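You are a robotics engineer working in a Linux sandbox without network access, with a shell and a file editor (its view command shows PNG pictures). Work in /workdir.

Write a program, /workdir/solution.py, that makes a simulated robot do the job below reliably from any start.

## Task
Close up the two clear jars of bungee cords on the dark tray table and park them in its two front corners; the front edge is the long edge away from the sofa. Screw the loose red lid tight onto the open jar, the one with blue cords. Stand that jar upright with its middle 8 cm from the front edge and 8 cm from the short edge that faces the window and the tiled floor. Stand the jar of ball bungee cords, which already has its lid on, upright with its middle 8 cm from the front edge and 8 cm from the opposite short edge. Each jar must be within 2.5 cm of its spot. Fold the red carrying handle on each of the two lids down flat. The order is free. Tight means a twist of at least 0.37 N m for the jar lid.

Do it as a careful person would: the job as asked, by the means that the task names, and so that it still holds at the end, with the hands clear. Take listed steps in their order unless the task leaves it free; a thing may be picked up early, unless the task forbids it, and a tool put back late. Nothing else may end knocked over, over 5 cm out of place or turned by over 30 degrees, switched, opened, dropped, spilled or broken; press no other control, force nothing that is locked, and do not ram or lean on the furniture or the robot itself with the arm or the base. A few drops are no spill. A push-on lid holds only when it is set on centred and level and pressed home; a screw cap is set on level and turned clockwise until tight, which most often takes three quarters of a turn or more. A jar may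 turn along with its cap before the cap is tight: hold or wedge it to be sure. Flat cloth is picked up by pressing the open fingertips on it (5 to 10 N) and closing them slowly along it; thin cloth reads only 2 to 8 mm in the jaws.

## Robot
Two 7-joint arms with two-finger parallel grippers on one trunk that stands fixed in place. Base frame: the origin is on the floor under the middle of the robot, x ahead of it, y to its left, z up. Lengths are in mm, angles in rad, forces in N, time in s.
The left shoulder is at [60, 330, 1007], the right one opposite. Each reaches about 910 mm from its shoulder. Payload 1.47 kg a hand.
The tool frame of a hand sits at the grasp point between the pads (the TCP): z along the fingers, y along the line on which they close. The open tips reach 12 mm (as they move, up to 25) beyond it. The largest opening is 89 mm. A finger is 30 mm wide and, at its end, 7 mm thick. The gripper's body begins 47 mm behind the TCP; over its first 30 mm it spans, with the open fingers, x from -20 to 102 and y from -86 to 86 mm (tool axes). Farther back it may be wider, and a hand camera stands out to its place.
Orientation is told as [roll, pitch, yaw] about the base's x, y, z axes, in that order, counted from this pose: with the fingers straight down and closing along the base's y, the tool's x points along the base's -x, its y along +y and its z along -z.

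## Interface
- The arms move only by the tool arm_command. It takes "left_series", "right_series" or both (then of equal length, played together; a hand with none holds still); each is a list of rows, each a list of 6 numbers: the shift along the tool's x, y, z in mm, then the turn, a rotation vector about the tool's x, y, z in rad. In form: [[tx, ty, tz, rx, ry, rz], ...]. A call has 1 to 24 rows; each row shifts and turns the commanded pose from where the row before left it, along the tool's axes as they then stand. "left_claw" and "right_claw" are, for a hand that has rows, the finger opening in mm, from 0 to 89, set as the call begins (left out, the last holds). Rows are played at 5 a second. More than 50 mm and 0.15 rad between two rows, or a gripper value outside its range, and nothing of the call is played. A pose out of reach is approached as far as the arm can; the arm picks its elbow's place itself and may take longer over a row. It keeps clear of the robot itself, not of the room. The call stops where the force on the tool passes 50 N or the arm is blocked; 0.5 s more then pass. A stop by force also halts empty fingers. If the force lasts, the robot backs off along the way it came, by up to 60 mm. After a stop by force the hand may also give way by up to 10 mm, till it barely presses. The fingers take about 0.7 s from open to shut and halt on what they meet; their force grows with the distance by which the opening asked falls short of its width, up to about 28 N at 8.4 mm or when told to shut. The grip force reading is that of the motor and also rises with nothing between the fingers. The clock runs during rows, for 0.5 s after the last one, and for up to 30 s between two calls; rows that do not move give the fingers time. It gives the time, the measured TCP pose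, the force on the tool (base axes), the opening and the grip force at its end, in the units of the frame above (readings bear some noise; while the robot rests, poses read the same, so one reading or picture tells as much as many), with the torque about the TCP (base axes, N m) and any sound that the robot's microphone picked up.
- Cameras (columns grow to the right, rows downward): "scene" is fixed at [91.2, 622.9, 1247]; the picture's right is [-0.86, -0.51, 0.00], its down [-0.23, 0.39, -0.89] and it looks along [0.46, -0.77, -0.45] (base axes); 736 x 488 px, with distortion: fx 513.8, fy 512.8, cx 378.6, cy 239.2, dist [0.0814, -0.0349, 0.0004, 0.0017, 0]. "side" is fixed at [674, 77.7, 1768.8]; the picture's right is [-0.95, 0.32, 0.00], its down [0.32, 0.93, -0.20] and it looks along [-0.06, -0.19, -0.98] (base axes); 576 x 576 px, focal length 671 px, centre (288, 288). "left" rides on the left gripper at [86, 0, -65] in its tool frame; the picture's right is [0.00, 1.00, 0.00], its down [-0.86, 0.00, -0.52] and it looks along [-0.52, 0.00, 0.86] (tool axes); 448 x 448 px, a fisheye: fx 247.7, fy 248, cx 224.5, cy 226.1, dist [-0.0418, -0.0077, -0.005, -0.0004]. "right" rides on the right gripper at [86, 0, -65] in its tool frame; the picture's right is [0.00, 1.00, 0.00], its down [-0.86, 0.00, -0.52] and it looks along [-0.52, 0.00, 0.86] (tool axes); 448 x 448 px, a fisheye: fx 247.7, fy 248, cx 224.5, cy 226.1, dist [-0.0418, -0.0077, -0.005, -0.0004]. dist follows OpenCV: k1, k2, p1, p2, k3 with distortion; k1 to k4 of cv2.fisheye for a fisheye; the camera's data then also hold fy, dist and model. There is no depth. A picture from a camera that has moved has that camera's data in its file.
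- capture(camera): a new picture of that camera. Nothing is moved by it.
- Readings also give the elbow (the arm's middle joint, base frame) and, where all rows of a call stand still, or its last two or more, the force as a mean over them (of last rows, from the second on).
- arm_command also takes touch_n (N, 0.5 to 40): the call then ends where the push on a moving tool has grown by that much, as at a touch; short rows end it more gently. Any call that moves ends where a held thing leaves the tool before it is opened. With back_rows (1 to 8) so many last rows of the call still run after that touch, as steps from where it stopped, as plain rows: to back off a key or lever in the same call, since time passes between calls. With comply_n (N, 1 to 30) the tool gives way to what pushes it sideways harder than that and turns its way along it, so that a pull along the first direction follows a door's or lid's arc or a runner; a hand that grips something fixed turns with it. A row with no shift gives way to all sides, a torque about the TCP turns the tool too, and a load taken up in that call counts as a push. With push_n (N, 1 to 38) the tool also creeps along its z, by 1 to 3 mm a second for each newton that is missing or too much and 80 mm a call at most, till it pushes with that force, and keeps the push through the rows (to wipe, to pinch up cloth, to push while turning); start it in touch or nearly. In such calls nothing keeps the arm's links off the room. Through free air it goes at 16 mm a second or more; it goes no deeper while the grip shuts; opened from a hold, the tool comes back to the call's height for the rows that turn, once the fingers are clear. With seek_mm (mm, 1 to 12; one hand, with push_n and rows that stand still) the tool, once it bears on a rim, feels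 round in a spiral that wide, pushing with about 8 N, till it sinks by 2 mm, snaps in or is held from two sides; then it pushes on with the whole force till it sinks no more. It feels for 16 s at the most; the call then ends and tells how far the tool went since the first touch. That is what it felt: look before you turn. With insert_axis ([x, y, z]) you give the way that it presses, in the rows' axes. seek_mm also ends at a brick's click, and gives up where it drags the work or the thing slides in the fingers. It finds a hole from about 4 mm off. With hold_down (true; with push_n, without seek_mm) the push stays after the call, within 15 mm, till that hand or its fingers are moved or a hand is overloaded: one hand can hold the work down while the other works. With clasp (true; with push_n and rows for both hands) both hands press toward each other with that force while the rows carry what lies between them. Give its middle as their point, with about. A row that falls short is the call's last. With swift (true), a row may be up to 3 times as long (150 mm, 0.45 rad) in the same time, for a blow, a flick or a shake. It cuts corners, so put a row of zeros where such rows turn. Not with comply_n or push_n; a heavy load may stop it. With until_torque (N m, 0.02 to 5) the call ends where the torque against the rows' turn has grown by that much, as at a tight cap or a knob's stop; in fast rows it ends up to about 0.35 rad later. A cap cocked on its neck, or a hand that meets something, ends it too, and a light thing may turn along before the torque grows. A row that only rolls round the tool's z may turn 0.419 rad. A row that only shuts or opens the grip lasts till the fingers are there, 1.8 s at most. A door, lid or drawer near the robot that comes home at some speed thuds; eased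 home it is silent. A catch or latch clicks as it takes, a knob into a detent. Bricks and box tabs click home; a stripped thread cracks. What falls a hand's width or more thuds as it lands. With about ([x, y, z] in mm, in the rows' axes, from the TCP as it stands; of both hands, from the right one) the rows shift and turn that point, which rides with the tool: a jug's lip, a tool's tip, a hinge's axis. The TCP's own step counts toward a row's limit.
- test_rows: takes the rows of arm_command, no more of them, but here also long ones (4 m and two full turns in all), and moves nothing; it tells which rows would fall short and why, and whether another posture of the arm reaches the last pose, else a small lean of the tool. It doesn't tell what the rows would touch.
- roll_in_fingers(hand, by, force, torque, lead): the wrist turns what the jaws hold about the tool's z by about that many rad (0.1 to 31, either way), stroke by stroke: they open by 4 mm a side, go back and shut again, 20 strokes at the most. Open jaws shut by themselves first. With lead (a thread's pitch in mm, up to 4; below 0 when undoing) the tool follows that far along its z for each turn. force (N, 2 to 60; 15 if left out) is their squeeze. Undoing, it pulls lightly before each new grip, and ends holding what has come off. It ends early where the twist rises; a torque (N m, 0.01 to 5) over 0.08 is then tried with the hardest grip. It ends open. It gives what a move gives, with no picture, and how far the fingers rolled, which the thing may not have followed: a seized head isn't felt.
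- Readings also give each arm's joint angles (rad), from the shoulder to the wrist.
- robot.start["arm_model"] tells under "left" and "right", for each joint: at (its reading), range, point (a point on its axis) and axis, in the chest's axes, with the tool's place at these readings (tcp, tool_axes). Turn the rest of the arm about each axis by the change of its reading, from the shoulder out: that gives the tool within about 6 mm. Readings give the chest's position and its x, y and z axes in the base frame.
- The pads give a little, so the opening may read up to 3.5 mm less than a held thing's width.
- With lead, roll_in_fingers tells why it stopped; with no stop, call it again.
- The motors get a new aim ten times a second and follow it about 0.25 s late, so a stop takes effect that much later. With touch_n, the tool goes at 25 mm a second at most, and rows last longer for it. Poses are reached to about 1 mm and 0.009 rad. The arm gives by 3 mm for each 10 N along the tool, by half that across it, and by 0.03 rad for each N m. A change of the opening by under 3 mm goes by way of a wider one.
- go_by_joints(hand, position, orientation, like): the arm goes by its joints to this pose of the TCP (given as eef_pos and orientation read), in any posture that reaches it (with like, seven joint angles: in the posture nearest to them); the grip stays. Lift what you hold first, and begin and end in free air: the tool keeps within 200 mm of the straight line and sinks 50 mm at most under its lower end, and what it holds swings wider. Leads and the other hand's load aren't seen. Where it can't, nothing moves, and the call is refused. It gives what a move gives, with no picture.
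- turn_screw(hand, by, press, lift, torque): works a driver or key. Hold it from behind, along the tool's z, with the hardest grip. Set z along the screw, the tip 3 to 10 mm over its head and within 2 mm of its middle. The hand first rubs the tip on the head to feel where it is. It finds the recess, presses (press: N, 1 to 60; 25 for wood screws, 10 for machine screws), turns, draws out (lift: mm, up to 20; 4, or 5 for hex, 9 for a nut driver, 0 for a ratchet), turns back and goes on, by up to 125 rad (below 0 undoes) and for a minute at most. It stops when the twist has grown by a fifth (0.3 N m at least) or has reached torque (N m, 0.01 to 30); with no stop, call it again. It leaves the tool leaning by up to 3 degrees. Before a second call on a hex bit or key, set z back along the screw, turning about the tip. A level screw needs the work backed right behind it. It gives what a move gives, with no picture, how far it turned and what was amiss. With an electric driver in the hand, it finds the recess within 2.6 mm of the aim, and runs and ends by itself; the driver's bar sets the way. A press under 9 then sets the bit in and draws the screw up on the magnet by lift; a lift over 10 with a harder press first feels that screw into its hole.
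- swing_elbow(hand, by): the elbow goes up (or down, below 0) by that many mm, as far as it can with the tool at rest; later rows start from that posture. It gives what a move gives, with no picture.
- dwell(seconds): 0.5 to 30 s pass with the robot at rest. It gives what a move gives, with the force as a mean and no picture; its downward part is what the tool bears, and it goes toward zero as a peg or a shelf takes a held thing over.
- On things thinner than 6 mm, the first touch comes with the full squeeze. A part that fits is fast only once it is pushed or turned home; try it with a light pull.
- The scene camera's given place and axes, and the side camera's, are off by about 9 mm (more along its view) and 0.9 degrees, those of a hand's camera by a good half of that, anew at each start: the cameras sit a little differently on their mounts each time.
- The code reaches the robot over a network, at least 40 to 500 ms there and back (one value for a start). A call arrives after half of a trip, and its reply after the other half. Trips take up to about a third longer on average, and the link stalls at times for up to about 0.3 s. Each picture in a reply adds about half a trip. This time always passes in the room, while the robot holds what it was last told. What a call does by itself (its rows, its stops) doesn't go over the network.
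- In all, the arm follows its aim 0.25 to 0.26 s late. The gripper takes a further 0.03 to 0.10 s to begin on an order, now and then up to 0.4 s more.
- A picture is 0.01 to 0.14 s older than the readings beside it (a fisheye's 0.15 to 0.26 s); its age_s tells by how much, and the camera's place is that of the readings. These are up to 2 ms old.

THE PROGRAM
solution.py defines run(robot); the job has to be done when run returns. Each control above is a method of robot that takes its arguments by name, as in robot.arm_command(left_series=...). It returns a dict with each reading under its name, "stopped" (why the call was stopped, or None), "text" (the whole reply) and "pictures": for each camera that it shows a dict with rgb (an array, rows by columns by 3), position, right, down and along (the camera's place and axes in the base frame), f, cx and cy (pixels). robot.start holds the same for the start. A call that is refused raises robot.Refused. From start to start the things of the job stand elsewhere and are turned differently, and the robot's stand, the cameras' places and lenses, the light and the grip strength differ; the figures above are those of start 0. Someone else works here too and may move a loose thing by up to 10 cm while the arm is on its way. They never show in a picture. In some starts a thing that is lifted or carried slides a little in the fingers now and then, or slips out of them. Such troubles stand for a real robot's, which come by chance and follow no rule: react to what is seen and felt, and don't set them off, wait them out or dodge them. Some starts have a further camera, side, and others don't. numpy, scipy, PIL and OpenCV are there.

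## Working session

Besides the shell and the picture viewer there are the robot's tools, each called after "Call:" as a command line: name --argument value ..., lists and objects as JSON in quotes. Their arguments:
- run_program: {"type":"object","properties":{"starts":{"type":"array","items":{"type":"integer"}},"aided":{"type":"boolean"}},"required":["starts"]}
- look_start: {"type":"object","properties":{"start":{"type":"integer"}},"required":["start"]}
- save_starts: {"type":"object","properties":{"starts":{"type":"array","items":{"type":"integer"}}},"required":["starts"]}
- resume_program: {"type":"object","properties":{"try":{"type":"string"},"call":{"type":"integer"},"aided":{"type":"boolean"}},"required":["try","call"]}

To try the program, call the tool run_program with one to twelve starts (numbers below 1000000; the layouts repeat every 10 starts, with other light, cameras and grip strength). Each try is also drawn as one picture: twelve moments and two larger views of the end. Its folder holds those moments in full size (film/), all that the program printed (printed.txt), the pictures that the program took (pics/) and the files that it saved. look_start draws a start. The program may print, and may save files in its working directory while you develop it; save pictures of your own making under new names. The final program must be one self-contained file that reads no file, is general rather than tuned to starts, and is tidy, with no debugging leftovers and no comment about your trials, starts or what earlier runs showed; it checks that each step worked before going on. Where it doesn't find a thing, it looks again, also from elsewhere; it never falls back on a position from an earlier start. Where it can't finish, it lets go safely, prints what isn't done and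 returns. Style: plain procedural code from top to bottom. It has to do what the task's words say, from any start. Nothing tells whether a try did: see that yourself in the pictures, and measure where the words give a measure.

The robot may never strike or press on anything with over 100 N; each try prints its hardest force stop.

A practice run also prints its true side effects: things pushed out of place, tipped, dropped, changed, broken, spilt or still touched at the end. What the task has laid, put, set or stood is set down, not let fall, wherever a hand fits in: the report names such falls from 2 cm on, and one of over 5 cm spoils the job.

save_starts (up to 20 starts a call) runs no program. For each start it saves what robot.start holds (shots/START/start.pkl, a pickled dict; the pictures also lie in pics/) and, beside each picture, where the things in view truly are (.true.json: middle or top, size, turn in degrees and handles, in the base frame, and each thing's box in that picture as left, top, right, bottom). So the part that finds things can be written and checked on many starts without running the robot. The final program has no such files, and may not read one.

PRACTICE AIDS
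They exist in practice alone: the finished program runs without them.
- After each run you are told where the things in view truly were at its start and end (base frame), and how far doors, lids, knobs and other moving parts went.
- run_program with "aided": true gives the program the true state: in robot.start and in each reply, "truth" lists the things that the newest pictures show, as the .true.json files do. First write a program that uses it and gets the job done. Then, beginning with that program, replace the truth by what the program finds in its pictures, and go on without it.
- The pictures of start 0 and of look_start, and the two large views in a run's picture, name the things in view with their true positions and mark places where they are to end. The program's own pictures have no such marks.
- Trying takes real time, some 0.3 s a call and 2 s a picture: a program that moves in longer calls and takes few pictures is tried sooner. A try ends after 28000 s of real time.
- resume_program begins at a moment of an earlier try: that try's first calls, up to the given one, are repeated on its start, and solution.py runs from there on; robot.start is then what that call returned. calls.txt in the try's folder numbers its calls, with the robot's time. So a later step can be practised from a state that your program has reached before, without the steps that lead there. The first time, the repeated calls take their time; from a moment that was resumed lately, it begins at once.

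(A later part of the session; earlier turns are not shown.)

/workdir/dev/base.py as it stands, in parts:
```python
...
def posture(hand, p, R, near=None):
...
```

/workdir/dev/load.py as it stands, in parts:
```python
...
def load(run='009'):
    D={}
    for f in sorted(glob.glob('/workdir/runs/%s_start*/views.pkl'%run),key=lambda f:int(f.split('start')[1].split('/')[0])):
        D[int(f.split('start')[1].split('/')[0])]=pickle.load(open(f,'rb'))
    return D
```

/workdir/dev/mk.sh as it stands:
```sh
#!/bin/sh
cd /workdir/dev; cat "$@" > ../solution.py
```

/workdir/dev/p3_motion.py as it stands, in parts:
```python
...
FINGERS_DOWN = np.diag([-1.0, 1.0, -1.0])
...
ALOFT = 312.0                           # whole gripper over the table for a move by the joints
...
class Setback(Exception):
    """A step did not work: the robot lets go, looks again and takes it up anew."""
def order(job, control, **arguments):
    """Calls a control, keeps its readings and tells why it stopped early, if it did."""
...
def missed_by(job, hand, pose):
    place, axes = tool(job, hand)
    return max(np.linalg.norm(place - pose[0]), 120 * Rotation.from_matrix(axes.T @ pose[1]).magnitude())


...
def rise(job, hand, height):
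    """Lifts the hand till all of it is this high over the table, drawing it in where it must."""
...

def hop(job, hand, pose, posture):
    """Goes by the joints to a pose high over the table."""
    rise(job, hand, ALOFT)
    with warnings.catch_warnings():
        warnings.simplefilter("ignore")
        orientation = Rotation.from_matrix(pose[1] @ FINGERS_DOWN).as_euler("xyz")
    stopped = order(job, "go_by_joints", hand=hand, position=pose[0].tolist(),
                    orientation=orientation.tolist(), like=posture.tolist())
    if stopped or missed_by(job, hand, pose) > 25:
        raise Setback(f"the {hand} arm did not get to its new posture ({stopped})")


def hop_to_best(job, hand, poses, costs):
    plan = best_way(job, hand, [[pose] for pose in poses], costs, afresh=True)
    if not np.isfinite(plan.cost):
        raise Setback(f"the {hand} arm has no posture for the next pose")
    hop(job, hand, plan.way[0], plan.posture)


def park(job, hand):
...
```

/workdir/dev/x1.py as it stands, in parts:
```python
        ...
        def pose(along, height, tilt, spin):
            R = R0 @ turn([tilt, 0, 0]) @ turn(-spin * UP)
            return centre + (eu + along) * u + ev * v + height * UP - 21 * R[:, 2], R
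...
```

```bash
cd /workdir/dev; cat p4_job.py
```

```text
# ---------------------------------------------------------------- looking

def take_picture(job, hand):
    order(job, "dwell", seconds=0.5)
    picture = job.robot.capture(camera=hand)["pictures"][hand]
    return picture, np.vstack([present_balls(job, hand)[7:], present_balls(job, OTHER[hand])])


def develop(job, hand, shot):
    view = make_view(shot[0], job.mount[hand])
    view.free = free_pixels(view, shot[1])
    return view


def look(job, hand):
    return develop(job, hand, take_picture(job, hand))


def camera_pose(job, hand, place, azimuth, tilt):
    axes = aim(azimuth, tilt)
    return place - axes @ job.camera[hand], axes


def tour(job, hand):
    """Pictures of the table from four sides, unlike enough to calibrate the camera."""
    side = LEFTWARD[hand]
    shots = []
    for back, left, swing, tilt in ((-170, 130, 0, 1.0), (-110, -120, 1.2, 0.8), (-30, 220, -1.2, 0.9), (50, 50, 0, 0.15)):
        place = on_table(job.table, np.array([back, side * left])) + 465 * UP
        away = bearing(job, hand, place)
        pulls = np.array([0, 40, 80, 130])
        try:
            hop_to_best(job, hand, [camera_pose(job, hand, place - pull * heading(away), away + side * swing, tilt)
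                                    for pull in pulls], pulls / 20)
        except Setback:
            continue
        shots.append(take_picture(job, hand))
    park(job, hand)
    return shots


def go_above(job, hand, at):
    """Brings the camera as nearly over a point as the arm reaches, looking straight down."""
    away = bearing(job, hand, at)
    options = [(pull, swing) for pull in (0, 15, 30, 50, 80, 120, 170) for swing in (0, -0.4, 0.4, -0.8, 0.8)]
    place = raised(at, job.table[2] + CRUISE + 105)
    travel(job, hand, [[camera_pose(job, hand, place - pull * heading(away), away + swing, 0.54)] for pull, swing in options],
           [pull / 12 + abs(swing) / 2 for pull, swing in options])


def measure(job, view, thing):
    """Where a view from above shows the thing, at or near its last place; None if not."""
    if thing is job.blue and not thing.closed:
        at, circle_seen, cords_seen = find_mouth(view, job.table, thing.at, 45)
        return at if circle_seen > 0.42 and cords_seen > 0.7 else None
    others = [jar.at for jar in (job.blue, job.ball) if jar is not thing and jar.closed and jar.at is not None]
    feet = [foot for foot, on_jar, _ in find_lids(view, job.table)
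            if on_jar == (thing is not job.lid) and apart(foot, thing.at) < 140
            and all(apart(foot, other) > 40 for other in others)]
    return raised(min(feet, key=lambda foot: apart(foot, thing.at)), job.table[2]) if feet else None


def sight(job, hand, thing):
    """Looks at the thing from right above and notes its place."""
    for _ in range(3):
        go_above(job, hand, thing.at)
        at = measure(job, look(job, hand), thing)
        if at is None:
            raise Setback(f"{thing.name} is not where it was last seen")
        shift, thing.at = apart(at, thing.at), at
        if shift < 20:
            return
    raise Setback(f"{thing.name} is not seen at the same place twice")


def nearer_hand(job, at):
    return min(OTHER, key=lambda hand: apart(at, shoulder(job, hand)))


def survey(job):
    """Finds the table, the lids and the jars anew; the first time it calibrates the cameras too."""
    first = {hand: (job.robot.start["pictures"][hand], job.first_balls) for hand in OTHER}
    if job.table is None:
        job.table = find_table([develop(job, hand, first[hand]) for hand in OTHER])
        if job.table is None:
            job.table = look_around(job)
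    for hand in OTHER:
        park(job, hand)
    shots = {hand: tour(job, hand) for hand in OTHER}
    if job.blue.goal is None:
        job.mount = {hand: fit_mount([shot[0] for shot in [first[hand]] + shots[hand]]) for hand in OTHER}
    views = [develop(job, hand, shot) for hand in OTHER for shot in shots[hand]]
    if job.blue.goal is None:
        table = job.table.copy()
        for _ in range(2):
            table[2] += gather_lids(views, table)[1]
        job.table = find_table(views, table, height_known=True)
        if job.table is None:
            raise Setback("the table is not found")
        tiles = tiled_side(views, job.table)
        job.blue.goal, job.ball.goal = (on_table(job.table, GOAL * [1, side]) for side in (tiles, -tiles))
    lids = gather_lids(views, job.table)[0]
    loose = [raised(lid, job.table[2]) for lid in lids if lid[2] < job.table[2] + 100]
    closed = [raised(lid, job.table[2]) for lid in lids if lid[2] > job.table[2] + 100][:2]
    job.lid.at = loose[0] if loose else None
    if len(closed) == 2 and job.blue.at is not None and job.ball.at is not None:
        closed.sort(key=lambda at: apart(at, job.ball.at) ** 2 - apart(at, job.blue.at) ** 2)
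        job.ball.at, job.blue.at = closed
        job.blue.closed = True
        return
    if not closed or (job.blue.closed and not loose):
        raise Setback("a closed jar is not found")
    job.ball.at = closed[0]
    job.blue.closed = job.blue.tight = False
    for job.blue.at in locate_open_jar(views, job.table, lids):
        hand = nearer_hand(job, job.blue.at)
        try:
            return sight(job, hand, job.blue)
        except Setback:
            park(job, hand)
    job.blue.at = None
    raise Setback("the open jar is not found")


def look_around(job):
    """Seeks the table from high poses of both hands."""
    job.table = np.array([650.0, 0.0, 700.0, 0.0])
    views = [develop(job, hand, shot) for hand in OTHER for shot in tour(job, hand)]
    job.table = find_table(views)
    if job.table is None:
        raise Setback("the table is not found")
    return job.table


# ---------------------------------------------------------------- holding and carrying

GOAL = np.array([-122.0, 215.0])        # from the table's middle, the jar just inside the tray's rim
GRIP_HEIGHT, GRIP_TILT = 140.0, 1.28
STAND_OFF, LIFT = 105.0, 12.0
SWINGS = (0.3, 0.5, 0.7, 0.9, 1.1, -0.3, -0.55, -0.8)


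def side_pose(job, at, azimuth, back=0.0, lift=0.0):
    """The pose of a hand that grips a jar from the side, its camera hanging below."""
    return raised(at, job.table[2] + GRIP_HEIGHT + lift) - (3 + back) * heading(azimuth), aim(azimuth, GRIP_TILT, 0)


def side_azimuths(job, hand, at):
    """Directions to grip from, with their costs: best with the wrist a little outboard."""
    return [(bearing(job, hand, at) - LEFTWARD[hand] * swing, abs(swing - 0.6)) for swing in SWINGS]


def plan_grip(job, hand, jar):
    azimuths, costs = zip(*side_azimuths(job, hand, jar.at))
    ways = [[side_pose(job, jar.at, azimuth, back, lift) for back, lift in ((STAND_OFF, 260), (STAND_OFF, 0), (0, 0))]
            for azimuth in azimuths]
    plan = best_way(job, hand, ways, costs, afresh=True, target=jar)
    plan.azimuth = azimuths[plan.index]
    return plan


def grip_jar(job, jar, wanted):
    """Grips the jar from the side, with the wanted hand if it can; returns the hand."""
    for hand in OTHER:
        park(job, hand)
    plans = {hand: plan_grip(job, hand, jar) for hand in OTHER}
    hand = min(OTHER, key=lambda hand: plans[hand].cost + (0 if hand == wanted else 6))
    plan, watcher = plans[hand], OTHER[hand]
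    if not np.isfinite(plan.cost):
        raise Setback(f"no hand gets at {jar.name}")
    set_fingers(job, hand, OPEN)
    hop(job, hand, plan.way[0], plan.posture)
    move(job, hand, plan.way[1:2], step=30.0)
    go_above(job, watcher, jar.at)
    planned = jar.at
    for back in (60, 25, 0, None):
        view = look(job, watcher)
        at = measure(job, view, jar)
        if at is None and apart(view.at, jar.at) > 45:
            at = jar.at
        if at is None or apart(at, planned) > (25 if back == 60 else 7):
            raise Setback(f"{jar.name} has moved")
        if back == 60:
            move(job, hand, [side_pose(job, at, plan.azimuth, 80)], within=4)
            planned = at
        if back is not None:
            move(job, hand, [side_pose(job, planned, plan.azimuth, back)], within=2, step=10.0)
    jar.at = planned
    close_on(job, hand, jar)
    return hand


def close_on(job, hand, thing):
    job.held[hand] = thing
    width = set_fingers(job, hand, SHUT)
    if not thing.width - 6 < width < thing.width + 2.5:
        raise Setback(f"the fingers read {width:.0f} mm on {thing.name}")


def check_held(job, hand):
    thing = job.held[hand]
    if reading(job, hand, "grip_width") < thing.width - 8:
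        raise Setback(f"{thing.name} slipped out of the {hand} hand")


def load_balls(job, hand, thing):
    """Balls that cover the held thing, in the tool frame."""
    place, axes = tool(job, hand)
    centres = raised(np.tile(thing.at, (4, 1)), job.table[2] + np.linspace(25, thing.height - 30, 4))
    return np.c_[(centres - place) @ axes, [LID_RADIUS] * 4]


def set_down(job, hand, depth):
    """Lowers what the hand holds until it stands."""
    touched = glide(job, hand, [shifted(tool(job, hand), -depth * UP)], step=1.5, touch_n=2.0)
    check_held(job, hand)
    if not touched:
        raise Setback(f"{job.held[hand].name} does not meet the table")


def carry_jar(job, hand, spots, costs):
    """Carries the held jar just over the table to the best spot that it can get to."""
    jar = job.held[hand]
    start = shifted(tool(job, hand), LIFT * UP)
    options = [(spot, azimuth, cost + more) for spot, cost in zip(spots, costs)
               for azimuth, more in side_azimuths(job, hand, spot)]
    ways = [[start, side_pose(job, spot, azimuth, 0, LIFT), side_pose(job, spot, azimuth, STAND_OFF, LIFT)]
            for spot, azimuth, _ in options]
    plan = best_way(job, hand, ways, [cost for _, _, cost in options], target=jar, load=load_balls(job, hand, jar))
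    if not np.isfinite(plan.cost):
        raise Setback(f"there is no clear way for {jar.name}")
    try:
        move(job, hand, plan.way[:1], step=6.0)
        move(job, hand, plan.way[1:2], within=2, step=14.0)
    finally:
        place, axes = tool(job, hand)
        jar.at = raised(place + 3 * axes[:, 2], job.table[2])
    check_held(job, hand)
    set_down(job, hand, LIFT + 10)


def free_spots(job, thing, room):
    """Places well inside the table top that have this much room from the other things."""
    spots = on_table(job.table, grid(np.arange(-140, 141, 35), np.arange(-210, 211, 35)))
    spots = spots[inside_table(job.table, spots) > 60]
    for other in job.things:
        if other is not thing and other.at is not None:
            spots = spots[apart(spots, other.at) > room]
    return spots


def hold_for_work(job, jar, worker):
    """Has one hand hold the jar where the other, the worker, reaches it from above."""
    for _ in range(3):
        hand = grip_jar(job, jar, OTHER.get(worker))
        worker = worker or OTHER[hand]
        park(job, OTHER[hand])
        spots = free_spots(job, jar, 150)
        reach = apart(spots, shoulder(job, worker))
        costs = (np.maximum(0, reach - 630) / 8 + np.maximum(0, 450 - reach) / 20 + apart(spots, jar.at) / 150
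                 + apart(spots, on_table(job.table, np.array([-60, 0]))) / 100)
        best = np.argsort(costs)[:24]
        if not len(best):
            raise Setback(f"there is no room to work on {jar.name}")
        carry_jar(job, hand, spots[best], costs[best])
        if hand != worker and apart(jar.at, shoulder(job, worker)) < 675:
            set_fingers(job, hand, jar.width + 10)
            close_on(job, hand, jar)
            sight(job, worker, jar)
            return worker
        let_go(job, hand)
    raise Setback(f"{jar.name} does not get within reach of both hands")


def let_go(job, hand):
    """Stands down what the hand still holds, opens it and takes it clear."""
    thing = job.held[hand]
    place, axes = tool(job, hand)
    sideways = axes[2, 2] > -0.5
    if thing is not None and reading(job, hand, "grip_width") > thing.width - 8:
        if thing is job.lid and not job.blue.closed:
            put_lid_down(job, hand)
        elif sideways and place[2] > job.table[2] + GRIP_HEIGHT + 3:
            glide(job, hand, [shifted((place, axes), -(LIFT + 15) * UP)], step=1.5, touch_n=2.0)
    job.held[hand] = None
    place, axes = tool(job, hand)
    if thing is not None:
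        set_fingers(job, hand, OPEN)
    if sideways and place[2] < job.table[2] + CRUISE:
        near = [jar for jar in (job.blue, job.ball) if jar.at is not None and apart(jar.at, place) < STAND_OFF - 15]
        if near:
            back = STAND_OFF - apart(near[0].at, place)
            move(job, hand, [(place - back * raised(axes[:, 2], 0) + 4 * UP, axes)], step=15.0)
    rise(job, hand, ALOFT)


# ---------------------------------------------------------------- the lid

def lid_ways(job, hand, at, tilts):
    """Ways down onto a lid on the table, and their costs."""
    options = [(tilt, swing) for tilt in tilts for swing in np.arange(-1.6, 1.61, 0.4) if abs(swing * tilt) < 0.3]
    ways = [[(raised(at, job.table[2] + HINGE_HEIGHT + height), aim(bearing(job, hand, at) + swing, tilt))
             for height in (65, 0)] for tilt, swing in options]
    return ways, [abs(swing) / 2 + (4 + 4 * tilt if tilt else 0) for tilt, swing in options]


def grip_lid(job, hand):
    """Closes the fingers on the loose lid from above, leaning them if it lies far out."""
    lid = job.lid
    set_fingers(job, hand, OPEN)
    for _ in range(3):
        sight(job, hand, lid)
        hover, grip = travel(job, hand, *lid_ways(job, hand, lid.at, (0, 0.2, 0.4, 0.6)), target=lid)
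        move(job, hand, [hover], within=3, step=30.0)
        at = measure(job, look(job, hand), lid)
        if at is not None and apart(at, lid.at) < 12:
            grip, lid.at = shifted(grip, at - lid.at), at
            move(job, hand, [shifted(grip, 45 * UP)], within=2)
            move(job, hand, [grip], within=2, step=5.0, touch_n=4.0)
            return close_on(job, hand, lid)
        lid.at = lid.at if at is None else at
    raise Setback("the lid is not found at rest")


def put_lid_down(job, hand):
    """Sets the held lid on a free spot that the hand reaches with upright fingers."""
    lid = job.lid
    if tool(job, hand)[0][2] > job.table[2] + 60:
        rise(job, hand, CRUISE - 25)
    place, axes = tool(job, hand)
    lid.at = raised(place, job.table[2])
    spots = free_spots(job, lid, 125)
    costs = np.maximum(0, apart(spots, shoulder(job, hand)) - 640) / 8 + apart(spots, place) / 100
    best = np.argsort(costs)[:20]
    low, high = (job.table[2] + height for height in (HINGE_HEIGHT + LIFT, CRUISE))
    ways = [[(raised(place, z), axes), (raised(spot, z), axes), (raised(spot, low), axes)]
            for z in (max(low, place[2]), high) for spot in spots[best]]
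    plan = best_way(job, hand, ways, np.r_[costs[best], costs[best] + 3], target=lid,
                    load=np.array([[0, 0, 0, LID_RADIUS]]))
    if not np.isfinite(plan.cost):
        raise Setback("there is no free spot for the lid")
    move(job, hand, plan.way, step=20.0)
    lid.at = raised(plan.way[-1][0], job.table[2])
    set_down(job, hand, LIFT + 10)
    set_fingers(job, hand, OPEN)
    job.held[hand] = None


def seat_lid(job, hand):
    """Fetches the loose lid and presses it onto the neck of the held jar."""
    for _ in range(3):
        grip_lid(job, hand)
        place, axes = tool(job, hand)
        if axes[2, 2] < -0.995:
            break
        put_lid_down(job, hand)
    else:
        raise Setback("the lid does not get within upright reach")
    on_rim = raised(job.blue.at, place[2] + JAR_HEIGHT)
    swings = np.arange(-1.2, 1.21, 0.4)
    ways = [[(on_rim + height * UP, aim(bearing(job, hand, on_rim) + swing, 0)) for height in (40, 0)] for swing in swings]
    axes = travel(job, hand, ways, np.abs(swings), target=job.blue)[1][1]
    check_held(job, hand)
    job.lid.at = None
    # The lid is a close fit: where it does not drop on, it is tried again a little turned.
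    for twist in (0, 0.26, 0.13, -0.13, 0.04, 0.3):
        move(job, hand, [(on_rim + 6 * UP, axes @ turn(-twist * UP))], within=1.5, step=15.0)
        check_held(job, hand)
        play(job, hand, [STILL] * 4, push_n=8.0, seek_mm=7.0)
        check_held(job, hand)
        if 9 < on_rim[2] - tool(job, hand)[0][2] < 22:
            job.blue.closed, job.lid.turned, job.held[hand] = True, 0.0, None
            return
        move(job, hand, [(raised(tool(job, hand)[0], on_rim[2] + 6), tool(job, hand)[1])], step=6.0)
    raise Setback("the lid does not sink onto the neck")


def tighten_lid(job, hand):
    """Turns the seated lid clockwise in strokes, and at last in small steps up to a firm twist."""
    jar = job.blue
    place = raised(jar.at, job.table[2] + LID_SEAT + HINGE_HEIGHT + 2)
    away = bearing(job, hand, place)
    for _ in range(8):
        job.held[hand] = None
        set_fingers(job, hand, OPEN)
        move(job, hand, [(place, aim(away, 0)), (place, aim(away + 1.3, 0))], within=2)
        close_on(job, hand, job.lid)
        if play(job, hand, [[0, 0, 0, 0, 0, 0.13]] * 20, push_n=6.0, until_torque=0.25):
            twists = [0.0]
            while len(twists) < 16 and twists[-1] < FIRM_TWIST:
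                play(job, hand, [[0, 0, 0, 0, 0, 0.04]] + [STILL] * 3)
                twists.append(reading(job, hand, "wrist_torque")[2])
            if twists[-1] >= FIRM_TWIST or sorted(twists)[-3] > LEAST_TWIST:
                jar.tight, job.held[hand] = True, None
                set_fingers(job, hand, OPEN)
                return
        check_held(job, OTHER[hand])
    raise Setback("the lid does not get tight")


LEAST_TWIST, FIRM_TWIST = 0.45, 0.57


# ---------------------------------------------------------------- the handles

def see_handle(job, hand, jar, toward):
    """Looks at the handle from close by, from behind it if it is known which way it leans."""
    hinge = raised(jar.at, job.table[2] + LID_SEAT + HINGE_HEIGHT)
    away = bearing(job, hand, hinge)
    if toward is not None:
        away += np.clip((toward - away) % (2 * np.pi) - np.pi, -1.3, 1.3)
    poses = [(hinge + 3 * UP, aim(away + swing, 0)) for swing in (-0.9, 0, 0.9)]
    set_fingers(job, hand, OPEN)
    if apart(tool(job, hand)[0], hinge) > 4:
        travel(job, hand, [[shifted(poses[0], 45 * UP)]], [0], target=jar)
        move(job, hand, [shifted(poses[0], 45 * UP)], within=2)
    views = []
    for pose in poses:
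        move(job, hand, [pose], step=15.0, within=3)
        views.append(look(job, hand))
    move(job, hand, [shifted(poses[-1], 68 * UP)])
    return find_handle(views, hinge)


def push_handle(job, hand, jar, toward):
    """Pushes the handle over with the shut fingertips and presses it down; False if it blocks."""
    hinge = raised(jar.at, job.table[2] + LID_SEAT + HINGE_HEIGHT)
    away = bearing(job, hand, hinge)
    axes = aim(away + (toward - away) % np.pi - np.pi / 2, 0)

    def over(along, height):
        return hinge + along * heading(toward) + (SHUT_TIPS + height) * UP, axes

    set_fingers(job, hand, SHUT)
    move(job, hand, [over(0, 46), over(-28, 46)], within=3)
    move(job, hand, [over(-28, 14)], step=8.0, within=2)
    blocked = glide(job, hand, [over(20, 14)], step=2.0, touch_n=2.0)
    if blocked and (tool(job, hand)[0] - hinge) @ heading(toward) < 5:
        move(job, hand, [over(-26, 14), over(-26, 46)], step=10.0)
        return False
    move(job, hand, [over(20, 22), over(28, 22)], step=6.0, within=3)
    play(job, hand, [STILL] * 18, push_n=4.0)
    move(job, hand, [over(28, 46)], step=15.0)
    return True


def fold_handle(job, hand, jar):
    """Folds the handle of the held jar flat; it folds one way only."""
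    toward = None
    for _ in range(5):
        toward, angle = see_handle(job, hand, jar, toward)
        if angle == 0:
            jar.flat = True
            return
        if not push_handle(job, hand, jar, toward):
            toward += np.pi
            push_handle(job, hand, jar, toward)
        check_held(job, OTHER[hand])
    raise Setback(f"the handle of {jar.name} does not lie flat")


# ---------------------------------------------------------------- the job

def parked(jar):
    return jar.at is not None and jar.goal is not None and apart(jar.at, jar.goal) < 8


def park_jar(job, jar):
    """Carries the jar to its corner, in stages if the way is not clear, and checks its place."""
    for _ in range(4):
        holders = [hand for hand in OTHER if job.held[hand] is jar]
        hand = holders[0] if holders else grip_jar(job, jar, None)
        park(job, OTHER[hand])
        spots = free_spots(job, jar, 110)
        spots = np.vstack([jar.goal, spots[np.argsort(apart(spots, jar.goal))[:40:2]]])
        carry_jar(job, hand, spots, np.where(apart(spots, jar.goal) < 1, 0, 8 + apart(spots, jar.goal) / 40))
        let_go(job, hand)
        park(job, hand)
        sight(job, nearer_hand(job, jar.at), jar)
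        if parked(jar):
            return
    raise Setback(f"{jar.name} does not get to its corner")


def finish_jar(job, jar):
    if not (jar.tight and jar.flat):
        if not jar.closed and job.lid.at is None:
            raise Setback("the loose lid is not found")
        worker = hold_for_work(job, jar, None if jar.closed else nearer_hand(job, job.lid.at))
        if not jar.closed:
            seat_lid(job, worker)
        if not jar.tight:
            tighten_lid(job, worker)
        fold_handle(job, worker, jar)
    if parked(jar):
        for hand in OTHER:
            let_go(job, hand)
    else:
        park_jar(job, jar)


def not_done(job):
    open_steps = [] if job.blue.tight else ["the loose lid is not screwed tight"]
    for jar in (job.blue, job.ball):
        open_steps += [] if jar.flat else [f"the handle of {jar.name} is not folded"]
        open_steps += [] if parked(jar) else [f"{jar.name} is not in its corner"]
    return open_steps


def clear_hands(job):
    """Lets go with both hands, the upper one first, and takes them out of the way."""
    for hand in sorted(OTHER, key=lambda hand: (job.held[hand] is not job.lid, -tool(job, hand)[0][2])):
        for step in (let_go, park):
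            try:
                step(job, hand)
            except Setback as setback:
                print(f"While clearing the {hand} hand: {setback}.")


def new_job(robot):
    def thing(name, width, height, closed):
        return SimpleNamespace(name=name, width=width, height=height, closed=closed, tight=closed,
                               flat=False, at=None, goal=None)

    job = SimpleNamespace(
        robot=robot, now=robot.start, model=robot.start["arm_model"], table=None, camera={},
        mount={hand: np.zeros(6) for hand in OTHER}, held={hand: None for hand in OTHER},
        blue=thing("the jar of blue cords", 2 * JAR_RADIUS, LID_SEAT + HANDLE_TOP, False),
        ball=thing("the jar of ball cords", 2 * JAR_RADIUS, LID_SEAT + HANDLE_TOP, True),
        lid=thing("the loose lid", 2 * LID_RADIUS, HANDLE_TOP, False))
    job.things = [job.blue, job.ball, job.lid]
    job.first_balls = np.vstack([present_balls(job, hand)[7:] for hand in OTHER])
    for hand in OTHER:
        place, axes = tool(job, hand)
        job.camera[hand] = (robot.start["pictures"][hand]["position"] - place) @ axes
    return job


def run(robot):
    job = new_job(robot)
    jars = [job.blue, job.ball]
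    for attempt in range(2):
        try:
            survey(job)
            for jar in jars:
                finish_jar(job, jar)
            for jar in jars:
                hand = nearer_hand(job, jar.at)
                sight(job, hand, jar)
                park(job, hand)
        except Setback as setback:
            print(f"Setback: {setback}.")
            clear_hands(job)
            if attempt >= 2:
                jars.reverse()
            continue
        if not not_done(job):
            break
    clear_hands(job)
    print("Not done: " + "; ".join(not_done(job)) + "." if not_done(job) else "Done.")
```

```bash
cd /workdir; ls runs | tail -20; grep -h "REFUSED" runs/*/log.txt | cut -c1-400; cat dev/sm.py; cat dev/lg.sh; grep -n -B8 -A8 "REFUSED" runs/017_start24/log.txt | cut -c1-260
```

```text
010_start13
010_start5
010_start6
011_start7
012_start0
012_start2
012_start6
012_start7
013_start2
014_start2
015_start2
016_start2
017_start20
017_start21
017_start22
017_start23
017_start24
017_start25
017_start26
017_start28
  #216 go_by_joints REFUSED it found no way there; nothing moved
import sys,glob,re,numpy as np
for d in sorted(glob.glob('/workdir/runs/%s_start*'%sys.argv[1]),key=lambda d:int(d.split('start')[1])):
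    L=open(d+'/log.txt').read().split('\n')
    seeks=[l for l in L if 'seek_mm' in l]
    tw=[];on=False;strokes=0
    for l in L:
        if '> tighten_lid' in l: on=True
        elif re.match(r'\s*> ',l): on=False
        if on and 'until_torque' in l: strokes+=1
        if on and re.search(r'arm . 4  ',l): tw.append(float(re.search(r'Tz (\S+)',l)[1]))
    F=[(np.linalg.norm(eval(m[1])),l.split()[0]) for l in L for m in [re.search(r'F (\[[^]]*\])',l)] if m and 'push_n' not in l]
    tb=[l for l in L if l.strip().startswith('table')]
    push=[l.strip()[2] for l in L if l.strip() in('= True','= False')]
    ms=[float(m[1]) for l in L for m in [re.search(r'= \(array.*float32\(([\d.]+)\), np',l)] if m]
    print(d.split('_')[-1],'seeks',len(seeks),'strokes',strokes,tw[-3:],'push',''.join(push),'Fmax %.0f %s'%max(F),'mouth min %.2f'%min(ms or [0]),re.search(r'\[[^]]*\]',tb[0])[0] if tb else '','grips',sum('> grip_jar' in l for l in L),sum('> grip_lid' in l for l in L))
    seen=set()
    for l in L:
        t=None
        if '!!' in l or 'REFUSED' in l: t=l.strip()
        elif 'stopped' in l and not any(k in l for k in('touch_n','seek_mm','until_torque')): t=l.split()[0]+' '+l[l.index('stopped'):]
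        elif re.search('sound|hear|thud|click|crack',l): t=l.split()[0]+' '+l[-120:]
        if t and t not in seen: seen.add(t); print('     ',t[:200])
#!/bin/sh
# lg.sh dir from to [width]
awk "/$2/{f=1} /$3/{if(f)exit} f" /workdir/runs/$1/log.txt | sed 's/ q \[[^]]*\]//; s/^ *//; s/np\.float[0-9]*//g; s/; the commanded pose.*//' | grep -v '^> \(measure\|find_mouth\)\|^= (array' | cut -c1-${4:-200}
250-    #209 t415 arm r 3  [587.4, -8.0, 812.0] F [0.6, -0.4, -3.2] Tz 0.0 w 67.5 q [-0.1  0.7  0.5  2.   1.9  0.8  0.4] 
251-    #210 t419 arm r 16  [531.5, -221.1, 811.1] F [-0.4, 0.9, -3.0] Tz -0.01 w 67.5 q [-0.5  0.4  0.3  2.5  1.9  1.1  0.2] 
252-    #211 t420 arm r 1  [535.4, -223.1, 810.7] F [0.4, -1.0, -4.4] Tz 0.01 w 67.5 q [-0.5  0.4  0.3  2.5  1.9  1.   0.2] 
253-    #212 t422 arm r 15 {'touch_n': 2.0} [536.1, -223.7, 800.5] F [0.6, -0.5, -3.2] Tz -0.02 w 67.5 q [-0.5  0.5  0.3  2.4  1.9  1.   0.2] stopped in row 10 (right hand): the force on the tool changed by as much as was asked; the commanded pose now lies on 
254-  > let_go right
255-    #213 t424 arm r 5 {'right_claw': 89.0} [536.2, -223.7, 800.3] F [0.8, 0.5, -0.2] Tz -0.01 w 88.6 q [-0.5  0.5  0.3  2.4  1.9  1.   0.2] 
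256-    #214 t426 arm r 7  [477.8, -300.8, 805.4] F [0.3, 0.0, -0.1] Tz 0.01 w 88.6 q [-0.6  0.4  0.2  2.6  1.7  1.2  0.2] 
257-    #215 t429 arm r 10  [476.3, -302.1, 1060.9] F [-0.2, -0.8, 0.3] Tz 0.01 w 88.6 q [-0.7 -0.4  0.2  2.6  1.5  1.3  1. ] 
258:  #216 go_by_joints REFUSED it found no way there; nothing moved
259-  !! go_by_joints was refused: it found no way there; nothing moved
260-> clear_hands
261-  > let_go left
262-  > let_go right
263-  #217 t432 go_ r 0  [450.4, -450.1, 1079.6] F [-0.2, -0.7, 0.3] Tz -0.01 w 88.6 q [-0.3 -0.6 -0.   2.5 -0.   0.8  0. ] 
264-> survey
265-  #218 t434 go_ l 0  [494.6, 122.0, 1017.2] F [0.1, -1.0, -0.3] Tz 0.0 w 89.0 q [-0.1 -0.3  0.3  2.7 -0.8 -0.4  0.7] 
266-  #220 cap 35 left blue[535. 210. 767.] ball[ 538. -221.  767.] bh[535. 210. 878.]
```

```bash
cd /workdir; ls runs/017_start24; head -c 3000 runs/017_start24/calls.txt; echo; cat runs/017_start24/printed.txt; cat start0/pics/000_scene.json
```

```text
calls.txt
film
film.png
log.txt
pics
printed.txt
solution.py
views.pkl
1 5.2 s go_by_joints
2 8.8 s go_by_joints
3 11.1 s go_by_joints
4 12.2 s dwell
5 12.4 s capture
6 15.3 s go_by_joints
7 16.5 s dwell
8 16.7 s capture
9 21.8 s go_by_joints
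10 23.0 s dwell
11 23.2 s capture
12 26.3 s go_by_joints
13 27.5 s dwell
14 27.7 s capture
15 30.2 s go_by_joints
16 33.0 s go_by_joints
17 34.1 s dwell
18 34.5 s capture
19 38.4 s go_by_joints
20 39.6 s dwell
21 39.7 s capture
22 44.8 s go_by_joints
23 46.0 s dwell
24 46.2 s capture
25 49.4 s go_by_joints
26 50.5 s dwell
27 50.7 s capture
28 53.1 s go_by_joints
29 68.0 s arm_command
30 69.2 s dwell
31 69.4 s capture
32 71.1 s arm_command
33 72.8 s go_by_joints
34 77.4 s go_by_joints
35 79.9 s arm_command
36 83.6 s arm_command
37 84.8 s dwell
38 85.0 s capture
39 86.3 s arm_command
40 87.3 s arm_command
41 88.5 s dwell
42 88.7 s capture
43 90.6 s arm_command
44 91.8 s dwell
45 92.0 s capture
46 93.7 s arm_command
47 94.6 s arm_command
48 95.7 s dwell
49 95.9 s capture
50 98.4 s arm_command
51 99.6 s arm_command
52 102.3 s go_by_joints
53 104.0 s arm_command
54 106.7 s arm_command
55 107.6 s arm_command
56 110.4 s arm_command
57 112.3 s arm_command
58 114.2 s arm_command
59 118.3 s arm_command
60 119.5 s dwell
61 119.7 s capture
62 122.7 s arm_command
63 123.9 s dwell
64 124.0 s capture
65 128.0 s arm_command
66 128.9 s arm_command
67 130.1 s dwell
68 130.2 s capture
69 131.5 s arm_command
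70 134.9 s arm_command
71 135.8 s arm_command
72 137.7 s arm_command
73 140.6 s arm_command
74 143.0 s arm_command
75 144.3 s arm_command
76 145.1 s arm_command
77 162.6 s arm_command
78 163.7 s arm_command
79 165.1 s arm_command
80 166.2 s arm_command
81 174.9 s arm_command
82 176.8 s arm_command
83 180.2 s arm_command
84 182.1 s arm_command
85 186.9 s arm_command
86 189.2 s arm_command
87 193.9 s arm_command
88 194.8 s arm_command
89 196.9 s arm_command
90 201.6 s arm_command
91 204.3 s arm_command
92 209.0 s arm_command
93 209.9 s arm_command
94 211.8 s arm_command
95 213.9 s arm_command
96 215.4 s arm_command
97 216.9 s arm_command
98 218.4 s arm_command
99 219.9 s arm_command
100 221.3 s arm_command
101 222.8 s arm_command
102 224.7 s arm_command
103 227.4 s arm_command
104 228.6 s dwell
105 228.7 s capture
106 231.1 s arm_command
107 232.2 s dwell
108 232.4 s capture
109 234.6 s arm_command
110 235.8 s dwell
111 236.0 s capture
112 237.4 s arm_command
113 240.3 s arm_command
114 241.6 s arm_command
115 243.0 s arm_command
116 248.5 s arm_command
117 250.0 s arm_command
118 254.2 s arm_command
119 255.5 s arm_command
120 257.8 s arm_command
121 260.2 s arm_command
122 261.9 s arm_command
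123 263.1 s arm_command
124 264.3 s dwell
125 264.5 s capture
126 266.8 s arm_command
127 268.0 s dwell
128 268.1 s capture
129 270.4 s arm_command
130 271.6 s dwell
131 271.8 s capture
132 273.0 s arm_command
133 275.1 s arm_command
134 278.4 s go_by_joints
135 280.4 s arm_command
136 284.9 s arm_command
137 287.6 s arm_command
138 289.5 s arm_command
139 291.6 s arm_command
140 294.4 s arm_command
141 2
Setback: go_by_joints was refused: it found no way there; nothing moved.
Done.
calls 253 pics 44 t 491 cpu 35
{"position": [91.2, 622.9, 1247.0], "right": [-0.8599, -0.5104, 0.0], "down": [-0.2291, 0.3859, -0.8936], "along": [0.4561, -0.7685, -0.4488], "f": 513.8, "cx": 378.6, "cy": 239.2, "fy": 512.8, "dist": [0.0814, -0.0349, 0.0004, 0.0017, 0], "model": "radial", "age_s": 0.031}
```

```bash
cd /workdir/dev; cat > /tmp/d.py <<'E'
import pickle,glob,numpy as np
for d in sorted(glob.glob('/workdir/runs/01[27]_start*')):
    V=pickle.load(open(d+'/views.pkl','rb'))
    last={}
    print(d)
    for v in V:
        for n,t in v['truth'].items():
            p=t.get('centre') or t.get('pivot') or t.get('top')
            if p is None or 'handle' in n: continue
            p=np.array(p,float)
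            if n in last and np.linalg.norm(p-last[n])>4: print('   ',v['n'],n,last[n],'->',p,v['stack'][-2:])
            last[n]=p
E
python3 - < /tmp/d.py | head -120
```

```text
/workdir/runs/012_start0
    4 jar lid [ 798. -200.  868.] -> [731. 100. 671.] ['survey']
    5 jar lid [731. 100. 671.] -> [ 798. -200.  868.] ['survey']
    8 jar lid [ 798. -200.  868.] -> [731. 100. 671.] ['survey']
    13 jar lid [731. 100. 671.] -> [ 798. -200.  868.] ['hold_for_work', 'grip_jar']
    14 blue-cord bungee jar [768. -20. 767.] -> [588. -19. 768.] ['hold_for_work', 'sight']
    14 strapped blue-cord bungee bundle [768. -20. 754.] -> [588. -19. 754.] ['hold_for_work', 'sight']
    23 blue-cord bungee jar [588. -19. 767.] -> [535. 162. 767.] ['park_jar', 'sight']
    23 jar lid [ 798. -200.  868.] -> [535. 162. 868.] ['park_jar', 'sight']
    23 strapped blue-cord bungee bundle [588. -19. 754.] -> [535. 162. 754.] ['park_jar', 'sight']
    27 tampon box [1145.  -51.  672.] -> [1131.   35.  672.] ['hold_for_work', 'grip_jar']
    28 ball bungee jar [ 798. -200.  767.] -> [553. -53. 767.] ['hold_for_work', 'sight']
    28 strapped ball bungee bundle [ 798. -200.  754.] -> [553. -53. 754.] ['hold_for_work', 'sight']
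    33 ball bungee jar [553. -53. 767.] -> [ 536. -267.  767.] ['park_jar', 'sight']
    33 strapped ball bungee bundle [553. -53. 754.] -> [ 536. -267.  754.] ['park_jar', 'sight']
    34 jar lid [535. 162. 868.] -> [ 536. -267.  868.] ['sight']
    35 jar lid [ 536. -267.  868.] -> [535. 162. 868.] ['sight']
/workdir/runs/012_start2
    2 jar lid [620. 296. 671.] -> [687.  -4. 868.] ['survey']
    3 jar lid [687.  -4. 868.] -> [620. 296. 671.] ['survey']
    5 jar lid [620. 296. 671.] -> [687.  -4. 868.] ['survey']
    6 jar lid [687.  -4. 868.] -> [620. 296. 671.] ['survey']
    7 jar lid [620. 296. 671.] -> [687.  -4. 868.] ['survey']
    9 jar lid [687.  -4. 868.] -> [620. 296. 671.] ['survey', 'sight']
    11 jar lid [620. 296. 671.] -> [687.  -4. 868.] ['hold_for_work', 'grip_jar']
    14 blue-cord bungee jar [657. 176. 767.] -> [589. 120. 768.] ['hold_for_work', 'sight']
    14 jar lid [687.  -4. 868.] -> [620. 296. 671.] ['hold_for_work', 'sight']
    14 strapped blue-cord bungee bundle [657. 176. 754.] -> [589. 120. 754.] ['hold_for_work', 'sight']
    16 jar lid [620. 296. 671.] -> [687.  -4. 868.] ['seat_lid', 'grip_lid']
/workdir/runs/012_start6
    4 jar lid [ 871. -100.  868.] -> [804. 200. 671.] ['survey']
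    5 jar lid [804. 200. 671.] -> [ 871. -100.  868.] ['survey']
    9 jar lid [ 871. -100.  868.] -> [804. 200. 671.] ['survey', 'sight']
    12 tampon box [1195.   49.  672.] -> [1179.  137.  537.] ['hold_for_work', 'grip_jar']
    13 jar lid [804. 200. 671.] -> [ 871. -100.  868.] ['hold_for_work', 'grip_jar']
    13 tampon box [1179.  137.  537.] -> [1194.   52.  537.] ['hold_for_work', 'grip_jar']
    14 blue-cord bungee jar [841.  80. 767.] -> [638.  83. 768.] ['hold_for_work', 'sight']
    14 strapped blue-cord bungee bundle [841.  80. 754.] -> [638.  83. 754.] ['hold_for_work', 'sight']
    16 tampon box [1194.   52.  537.] -> [1179.  137.  537.] ['seat_lid', 'grip_lid']
    17 tampon box [1179.  137.  537.] -> [1194.   52.  537.] ['grip_lid', 'sight']
/workdir/runs/012_start7
    4 jar lid [ 754. -150.  868.] -> [687. 150. 671.] ['survey']
    5 jar lid [687. 150. 671.] -> [ 754. -150.  868.] ['survey']
    8 jar lid [ 754. -150.  868.] -> [687. 150. 671.] ['survey']
    13 jar lid [687. 150. 671.] -> [ 754. -150.  868.] ['hold_for_work', 'grip_jar']
    14 blue-cord bungee jar [724.  30. 767.] -> [587.  -4. 767.] ['hold_for_work', 'sight']
    14 strapped blue-cord bungee bundle [724.  30. 754.] -> [587.  -4. 754.] ['hold_for_work', 'sight']
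    21 blue-cord bungee jar [588.  -4. 768.] -> [536. 211. 767.] ['park_jar', 'sight']
    21 strapped blue-cord bungee bundle [588.  -4. 754.] -> [536. 211. 754.] ['park_jar', 'sight']
    21 jar lid [ 754. -150.  868.] -> [536. 211. 868.] ['park_jar', 'sight']
    26 ball bungee jar [ 754. -150.  767.] -> [587. -75. 768.] ['hold_for_work', 'sight']
    26 strapped ball bungee bundle [ 754. -150.  754.] -> [587. -75. 754.] ['hold_for_work', 'sight']
    31 ball bungee jar [587. -75. 768.] -> [ 535. -220.  767.] ['park_jar', 'sight']
    31 strapped ball bungee bundle [587. -75. 754.] -> [ 535. -220.  754.] ['park_jar', 'sight']
    32 jar lid [536. 211. 868.] -> [ 535. -220.  868.] ['sight']
    33 jar lid [ 535. -220.  868.] -> [536. 211. 868.] ['sight']
/workdir/runs/017_start20
    4 jar lid [ 798. -200.  868.] -> [731. 100. 671.] ['survey']
    5 jar lid [731. 100. 671.] -> [ 798. -200.  868.] ['survey']
    8 jar lid [ 798. -200.  868.] -> [731. 100. 671.] ['survey']
    13 jar lid [731. 100. 671.] -> [ 798. -200.  868.] ['hold_for_work', 'grip_jar']
    14 blue-cord bungee jar [768. -20. 767.] -> [589. -16. 768.] ['hold_for_work', 'sight']
    14 strapped blue-cord bungee bundle [768. -20. 754.] -> [589. -16. 754.] ['hold_for_work', 'sight']
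    25 blue-cord bungee jar [590. -16. 768.] -> [535. 164. 767.] ['park_jar', 'sight']
    25 strapped blue-cord bungee bundle [590. -16. 754.] -> [535. 164. 754.] ['park_jar', 'sight']
    25 jar lid [ 798. -200.  868.] -> [535. 164. 868.] ['park_jar', 'sight']
    29 tampon box [1145.  -51.  672.] -> [1157. -142.  537.] ['hold_for_work', 'grip_jar']
    30 ball bungee jar [ 798. -200.  767.] -> [553. -53. 768.] ['hold_for_work', 'sight']
    30 strapped ball bungee bundle [ 798. -200.  754.] -> [553. -53. 754.] ['hold_for_work', 'sight']
    30 tampon box [1157. -142.  537.] -> [1131.   35.  672.] ['hold_for_work', 'sight']
    37 ball bungee jar [553. -53. 767.] -> [ 537. -269.  767.] ['park_jar', 'sight']
    37 strapped ball bungee bundle [553. -53. 754.] -> [ 537. -269.  754.] ['park_jar', 'sight']
    38 jar lid [535. 164. 868.] -> [ 537. -269.  868.] ['sight']
    39 jar lid [ 537. -269.  868.] -> [535. 164. 868.] ['sight']
/workdir/runs/017_start21
    3 jar lid [618. 200. 671.] -> [ 685. -100.  868.] ['survey']
    4 jar lid [ 685. -100.  868.] -> [618. 200. 671.] ['survey']
    7 jar lid [618. 200. 671.] -> [ 685. -100.  868.] ['survey']
    8 jar lid [ 685. -100.  868.] -> [618. 200. 671.] ['survey']
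    10 jar lid [618. 200. 671.] -> [ 685. -100.  868.] ['hold_for_work', 'grip_jar']
    14 blue-cord bungee jar [655.  80. 767.] -> [603.  49. 767.] ['hold_for_work', 'sight']
    14 jar lid [ 685. -100.  868.] -> [618. 200. 671.] ['hold_for_work', 'sight']
    14 strapped blue-cord bungee bundle [655.  80. 754.] -> [603.  49. 754.] ['hold_for_work', 'sight']
    16 jar lid [618. 200. 671.] -> [ 685. -100.  868.] ['seat_lid', 'grip_lid']
    23 blue-cord bungee jar [603.  49. 767.] -> [585. 263. 767.] ['park_jar', 'sight']
    23 strapped blue-cord bungee bundle [603.  49. 754.] -> [585. 263. 754.] ['park_jar', 'sight']
    24 jar lid [ 685. -100.  868.] -> [585. 263. 868.] ['hold_for_work', 'grip_jar']
    28 ball bungee jar [ 685. -100.  767.] -> [602.  15. 767.] ['hold_for_work', 'sight']
    28 strapped ball bungee bundle [ 685. -100.  754.] -> [602.  15. 754.] ['hold_for_work', 'sight']
    35 ball bungee jar [602.  15. 767.] -> [ 585. -164.  767.] ['park_jar', 'sight']
    35 strapped ball bungee bundle [602.  15. 754.] -> [ 585. -164.  754.] ['park_jar', 'sight']
/workdir/runs/017_start22
    2 jar lid [620. 296. 671.] -> [687.  -4. 868.] ['survey']
    3 jar lid [687.  -4. 868.] -> [620. 296. 671.] ['survey']
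    5 jar lid [620. 296. 671.] -> [687.  -4. 868.] ['survey']
    6 jar lid [687.  -4. 868.] -> [620. 296. 671.] ['survey']
    7 jar lid [620. 296. 671.] -> [687.  -4. 868.] ['survey']
    9 jar lid [687.  -4. 868.] -> [620. 296. 671.] ['survey', 'sight']
    11 jar lid [620. 296. 671.] -> [687.  -4. 868.] ['hold_for_work', 'grip_jar']
    14 blue-cord bungee jar [657. 176. 767.] -> [589. 119. 767.] ['hold_for_work', 'sight']
    14 jar lid [687.  -4. 868.] -> [620. 296. 671.] ['hold_for_work', 'sight']
    14 strapped blue-cord bungee bundle [657. 176. 754.] -> [589. 119. 754.] ['hold_for_work', 'sight']
    16 jar lid [620. 296. 671.] -> [687.  -4. 868.] ['seat_lid', 'grip_lid']
    23 blue-cord bungee jar [589. 119. 768.] -> [535. 263. 767.] ['park_jar', 'sight']
    23 strapped blue-cord bungee bundle [589. 119. 754.] -> [535. 262. 754.] ['park_jar', 'sight']
    24 jar lid [687.  -4. 868.] -> [535. 263. 868.] ['hold_for_work', 'grip_jar']
    28 ball bungee jar [687.  -4. 767.] -> [621.  49. 768.] ['hold_for_work', 'sight']
    28 strapped ball bungee bundle [687.  -4. 754.] -> [621.  49. 754.] ['hold_for_work', 'sight']
    35 ball bungee jar [622.  49. 767.] -> [ 534. -167.  767.] ['park_jar', 'sight']
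    35 strapped ball bungee bundle [622.  49. 754.] -> [ 534. -167.  754.] ['park_jar', 'sight']
    36 jar lid [535. 263. 868.] -> [ 534. -167.  868.] ['sight']
    37 jar lid [ 534. -167.  868.] -> [535. 263. 868.] ['sight']
/workdir/runs/017_start23
    2 jar lid [670. 156. 671.] -> [ 737. -144.  868.] ['survey']
    4 jar lid [ 737. -144.  868.] -> [670. 156. 671.] ['survey']
    5 jar lid [670. 156. 671.] -> [ 737. -144.  868.] ['survey']
    6 jar lid [ 737. -144.  868.] -> [670. 156. 671.] ['survey']
    7 jar lid [670. 156. 671.] -> [ 737. -144.  868.] ['survey']
    9 jar lid [ 737. -144.  868.] -> [670. 156. 671.] ['survey', 'sight']
    10 jar lid [670. 156. 671.] -> [ 737. -144.  868.] ['hold_for_work', 'grip_jar']
```

```bash
cd /workdir/dev; python3 - <<'E'
import re
p=open('p3_motion.py').read()
old=p[p.index('def hop(job'):p.index('def hop_to_best')]
new='''def hop(job, hand, pose, posture):
    """Goes by the joints to a pose high over the table; where no way is found, it starts higher."""
    with warnings.catch_warnings():
        warnings.simplefilter("ignore")
        orientation = Rotation.from_matrix(pose[1] @ FINGERS_DOWN).as_euler("xyz")
    for higher in (0, 20, 45, 80):
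        rise(job, hand, ALOFT + higher)
        try:
            stopped = order(job, "go_by_joints", hand=hand, position=pose[0].tolist(),
                            orientation=orientation.tolist(), like=posture.tolist())
        except Setback:
            continue
        if stopped or missed_by(job, hand, pose) > 25:
            break
        return
    raise Setback(f"the {hand} arm does not get to its new posture")


'''
p=p.replace(old,new)
open('p3_motion.py','w').write(p)
p=open('p4_job.py').read()
p=p.replace('for attempt in range(2):','for attempt in range(8):')
open('p4_job.py','w').write(p)
E
./mk.sh p1_core.py p2_vision.py p3_motion.py p4_job.py h.py; python3 -c "import ast;ast.parse(open('/workdir/solution.py').read())"
```

```text
(no output)
```

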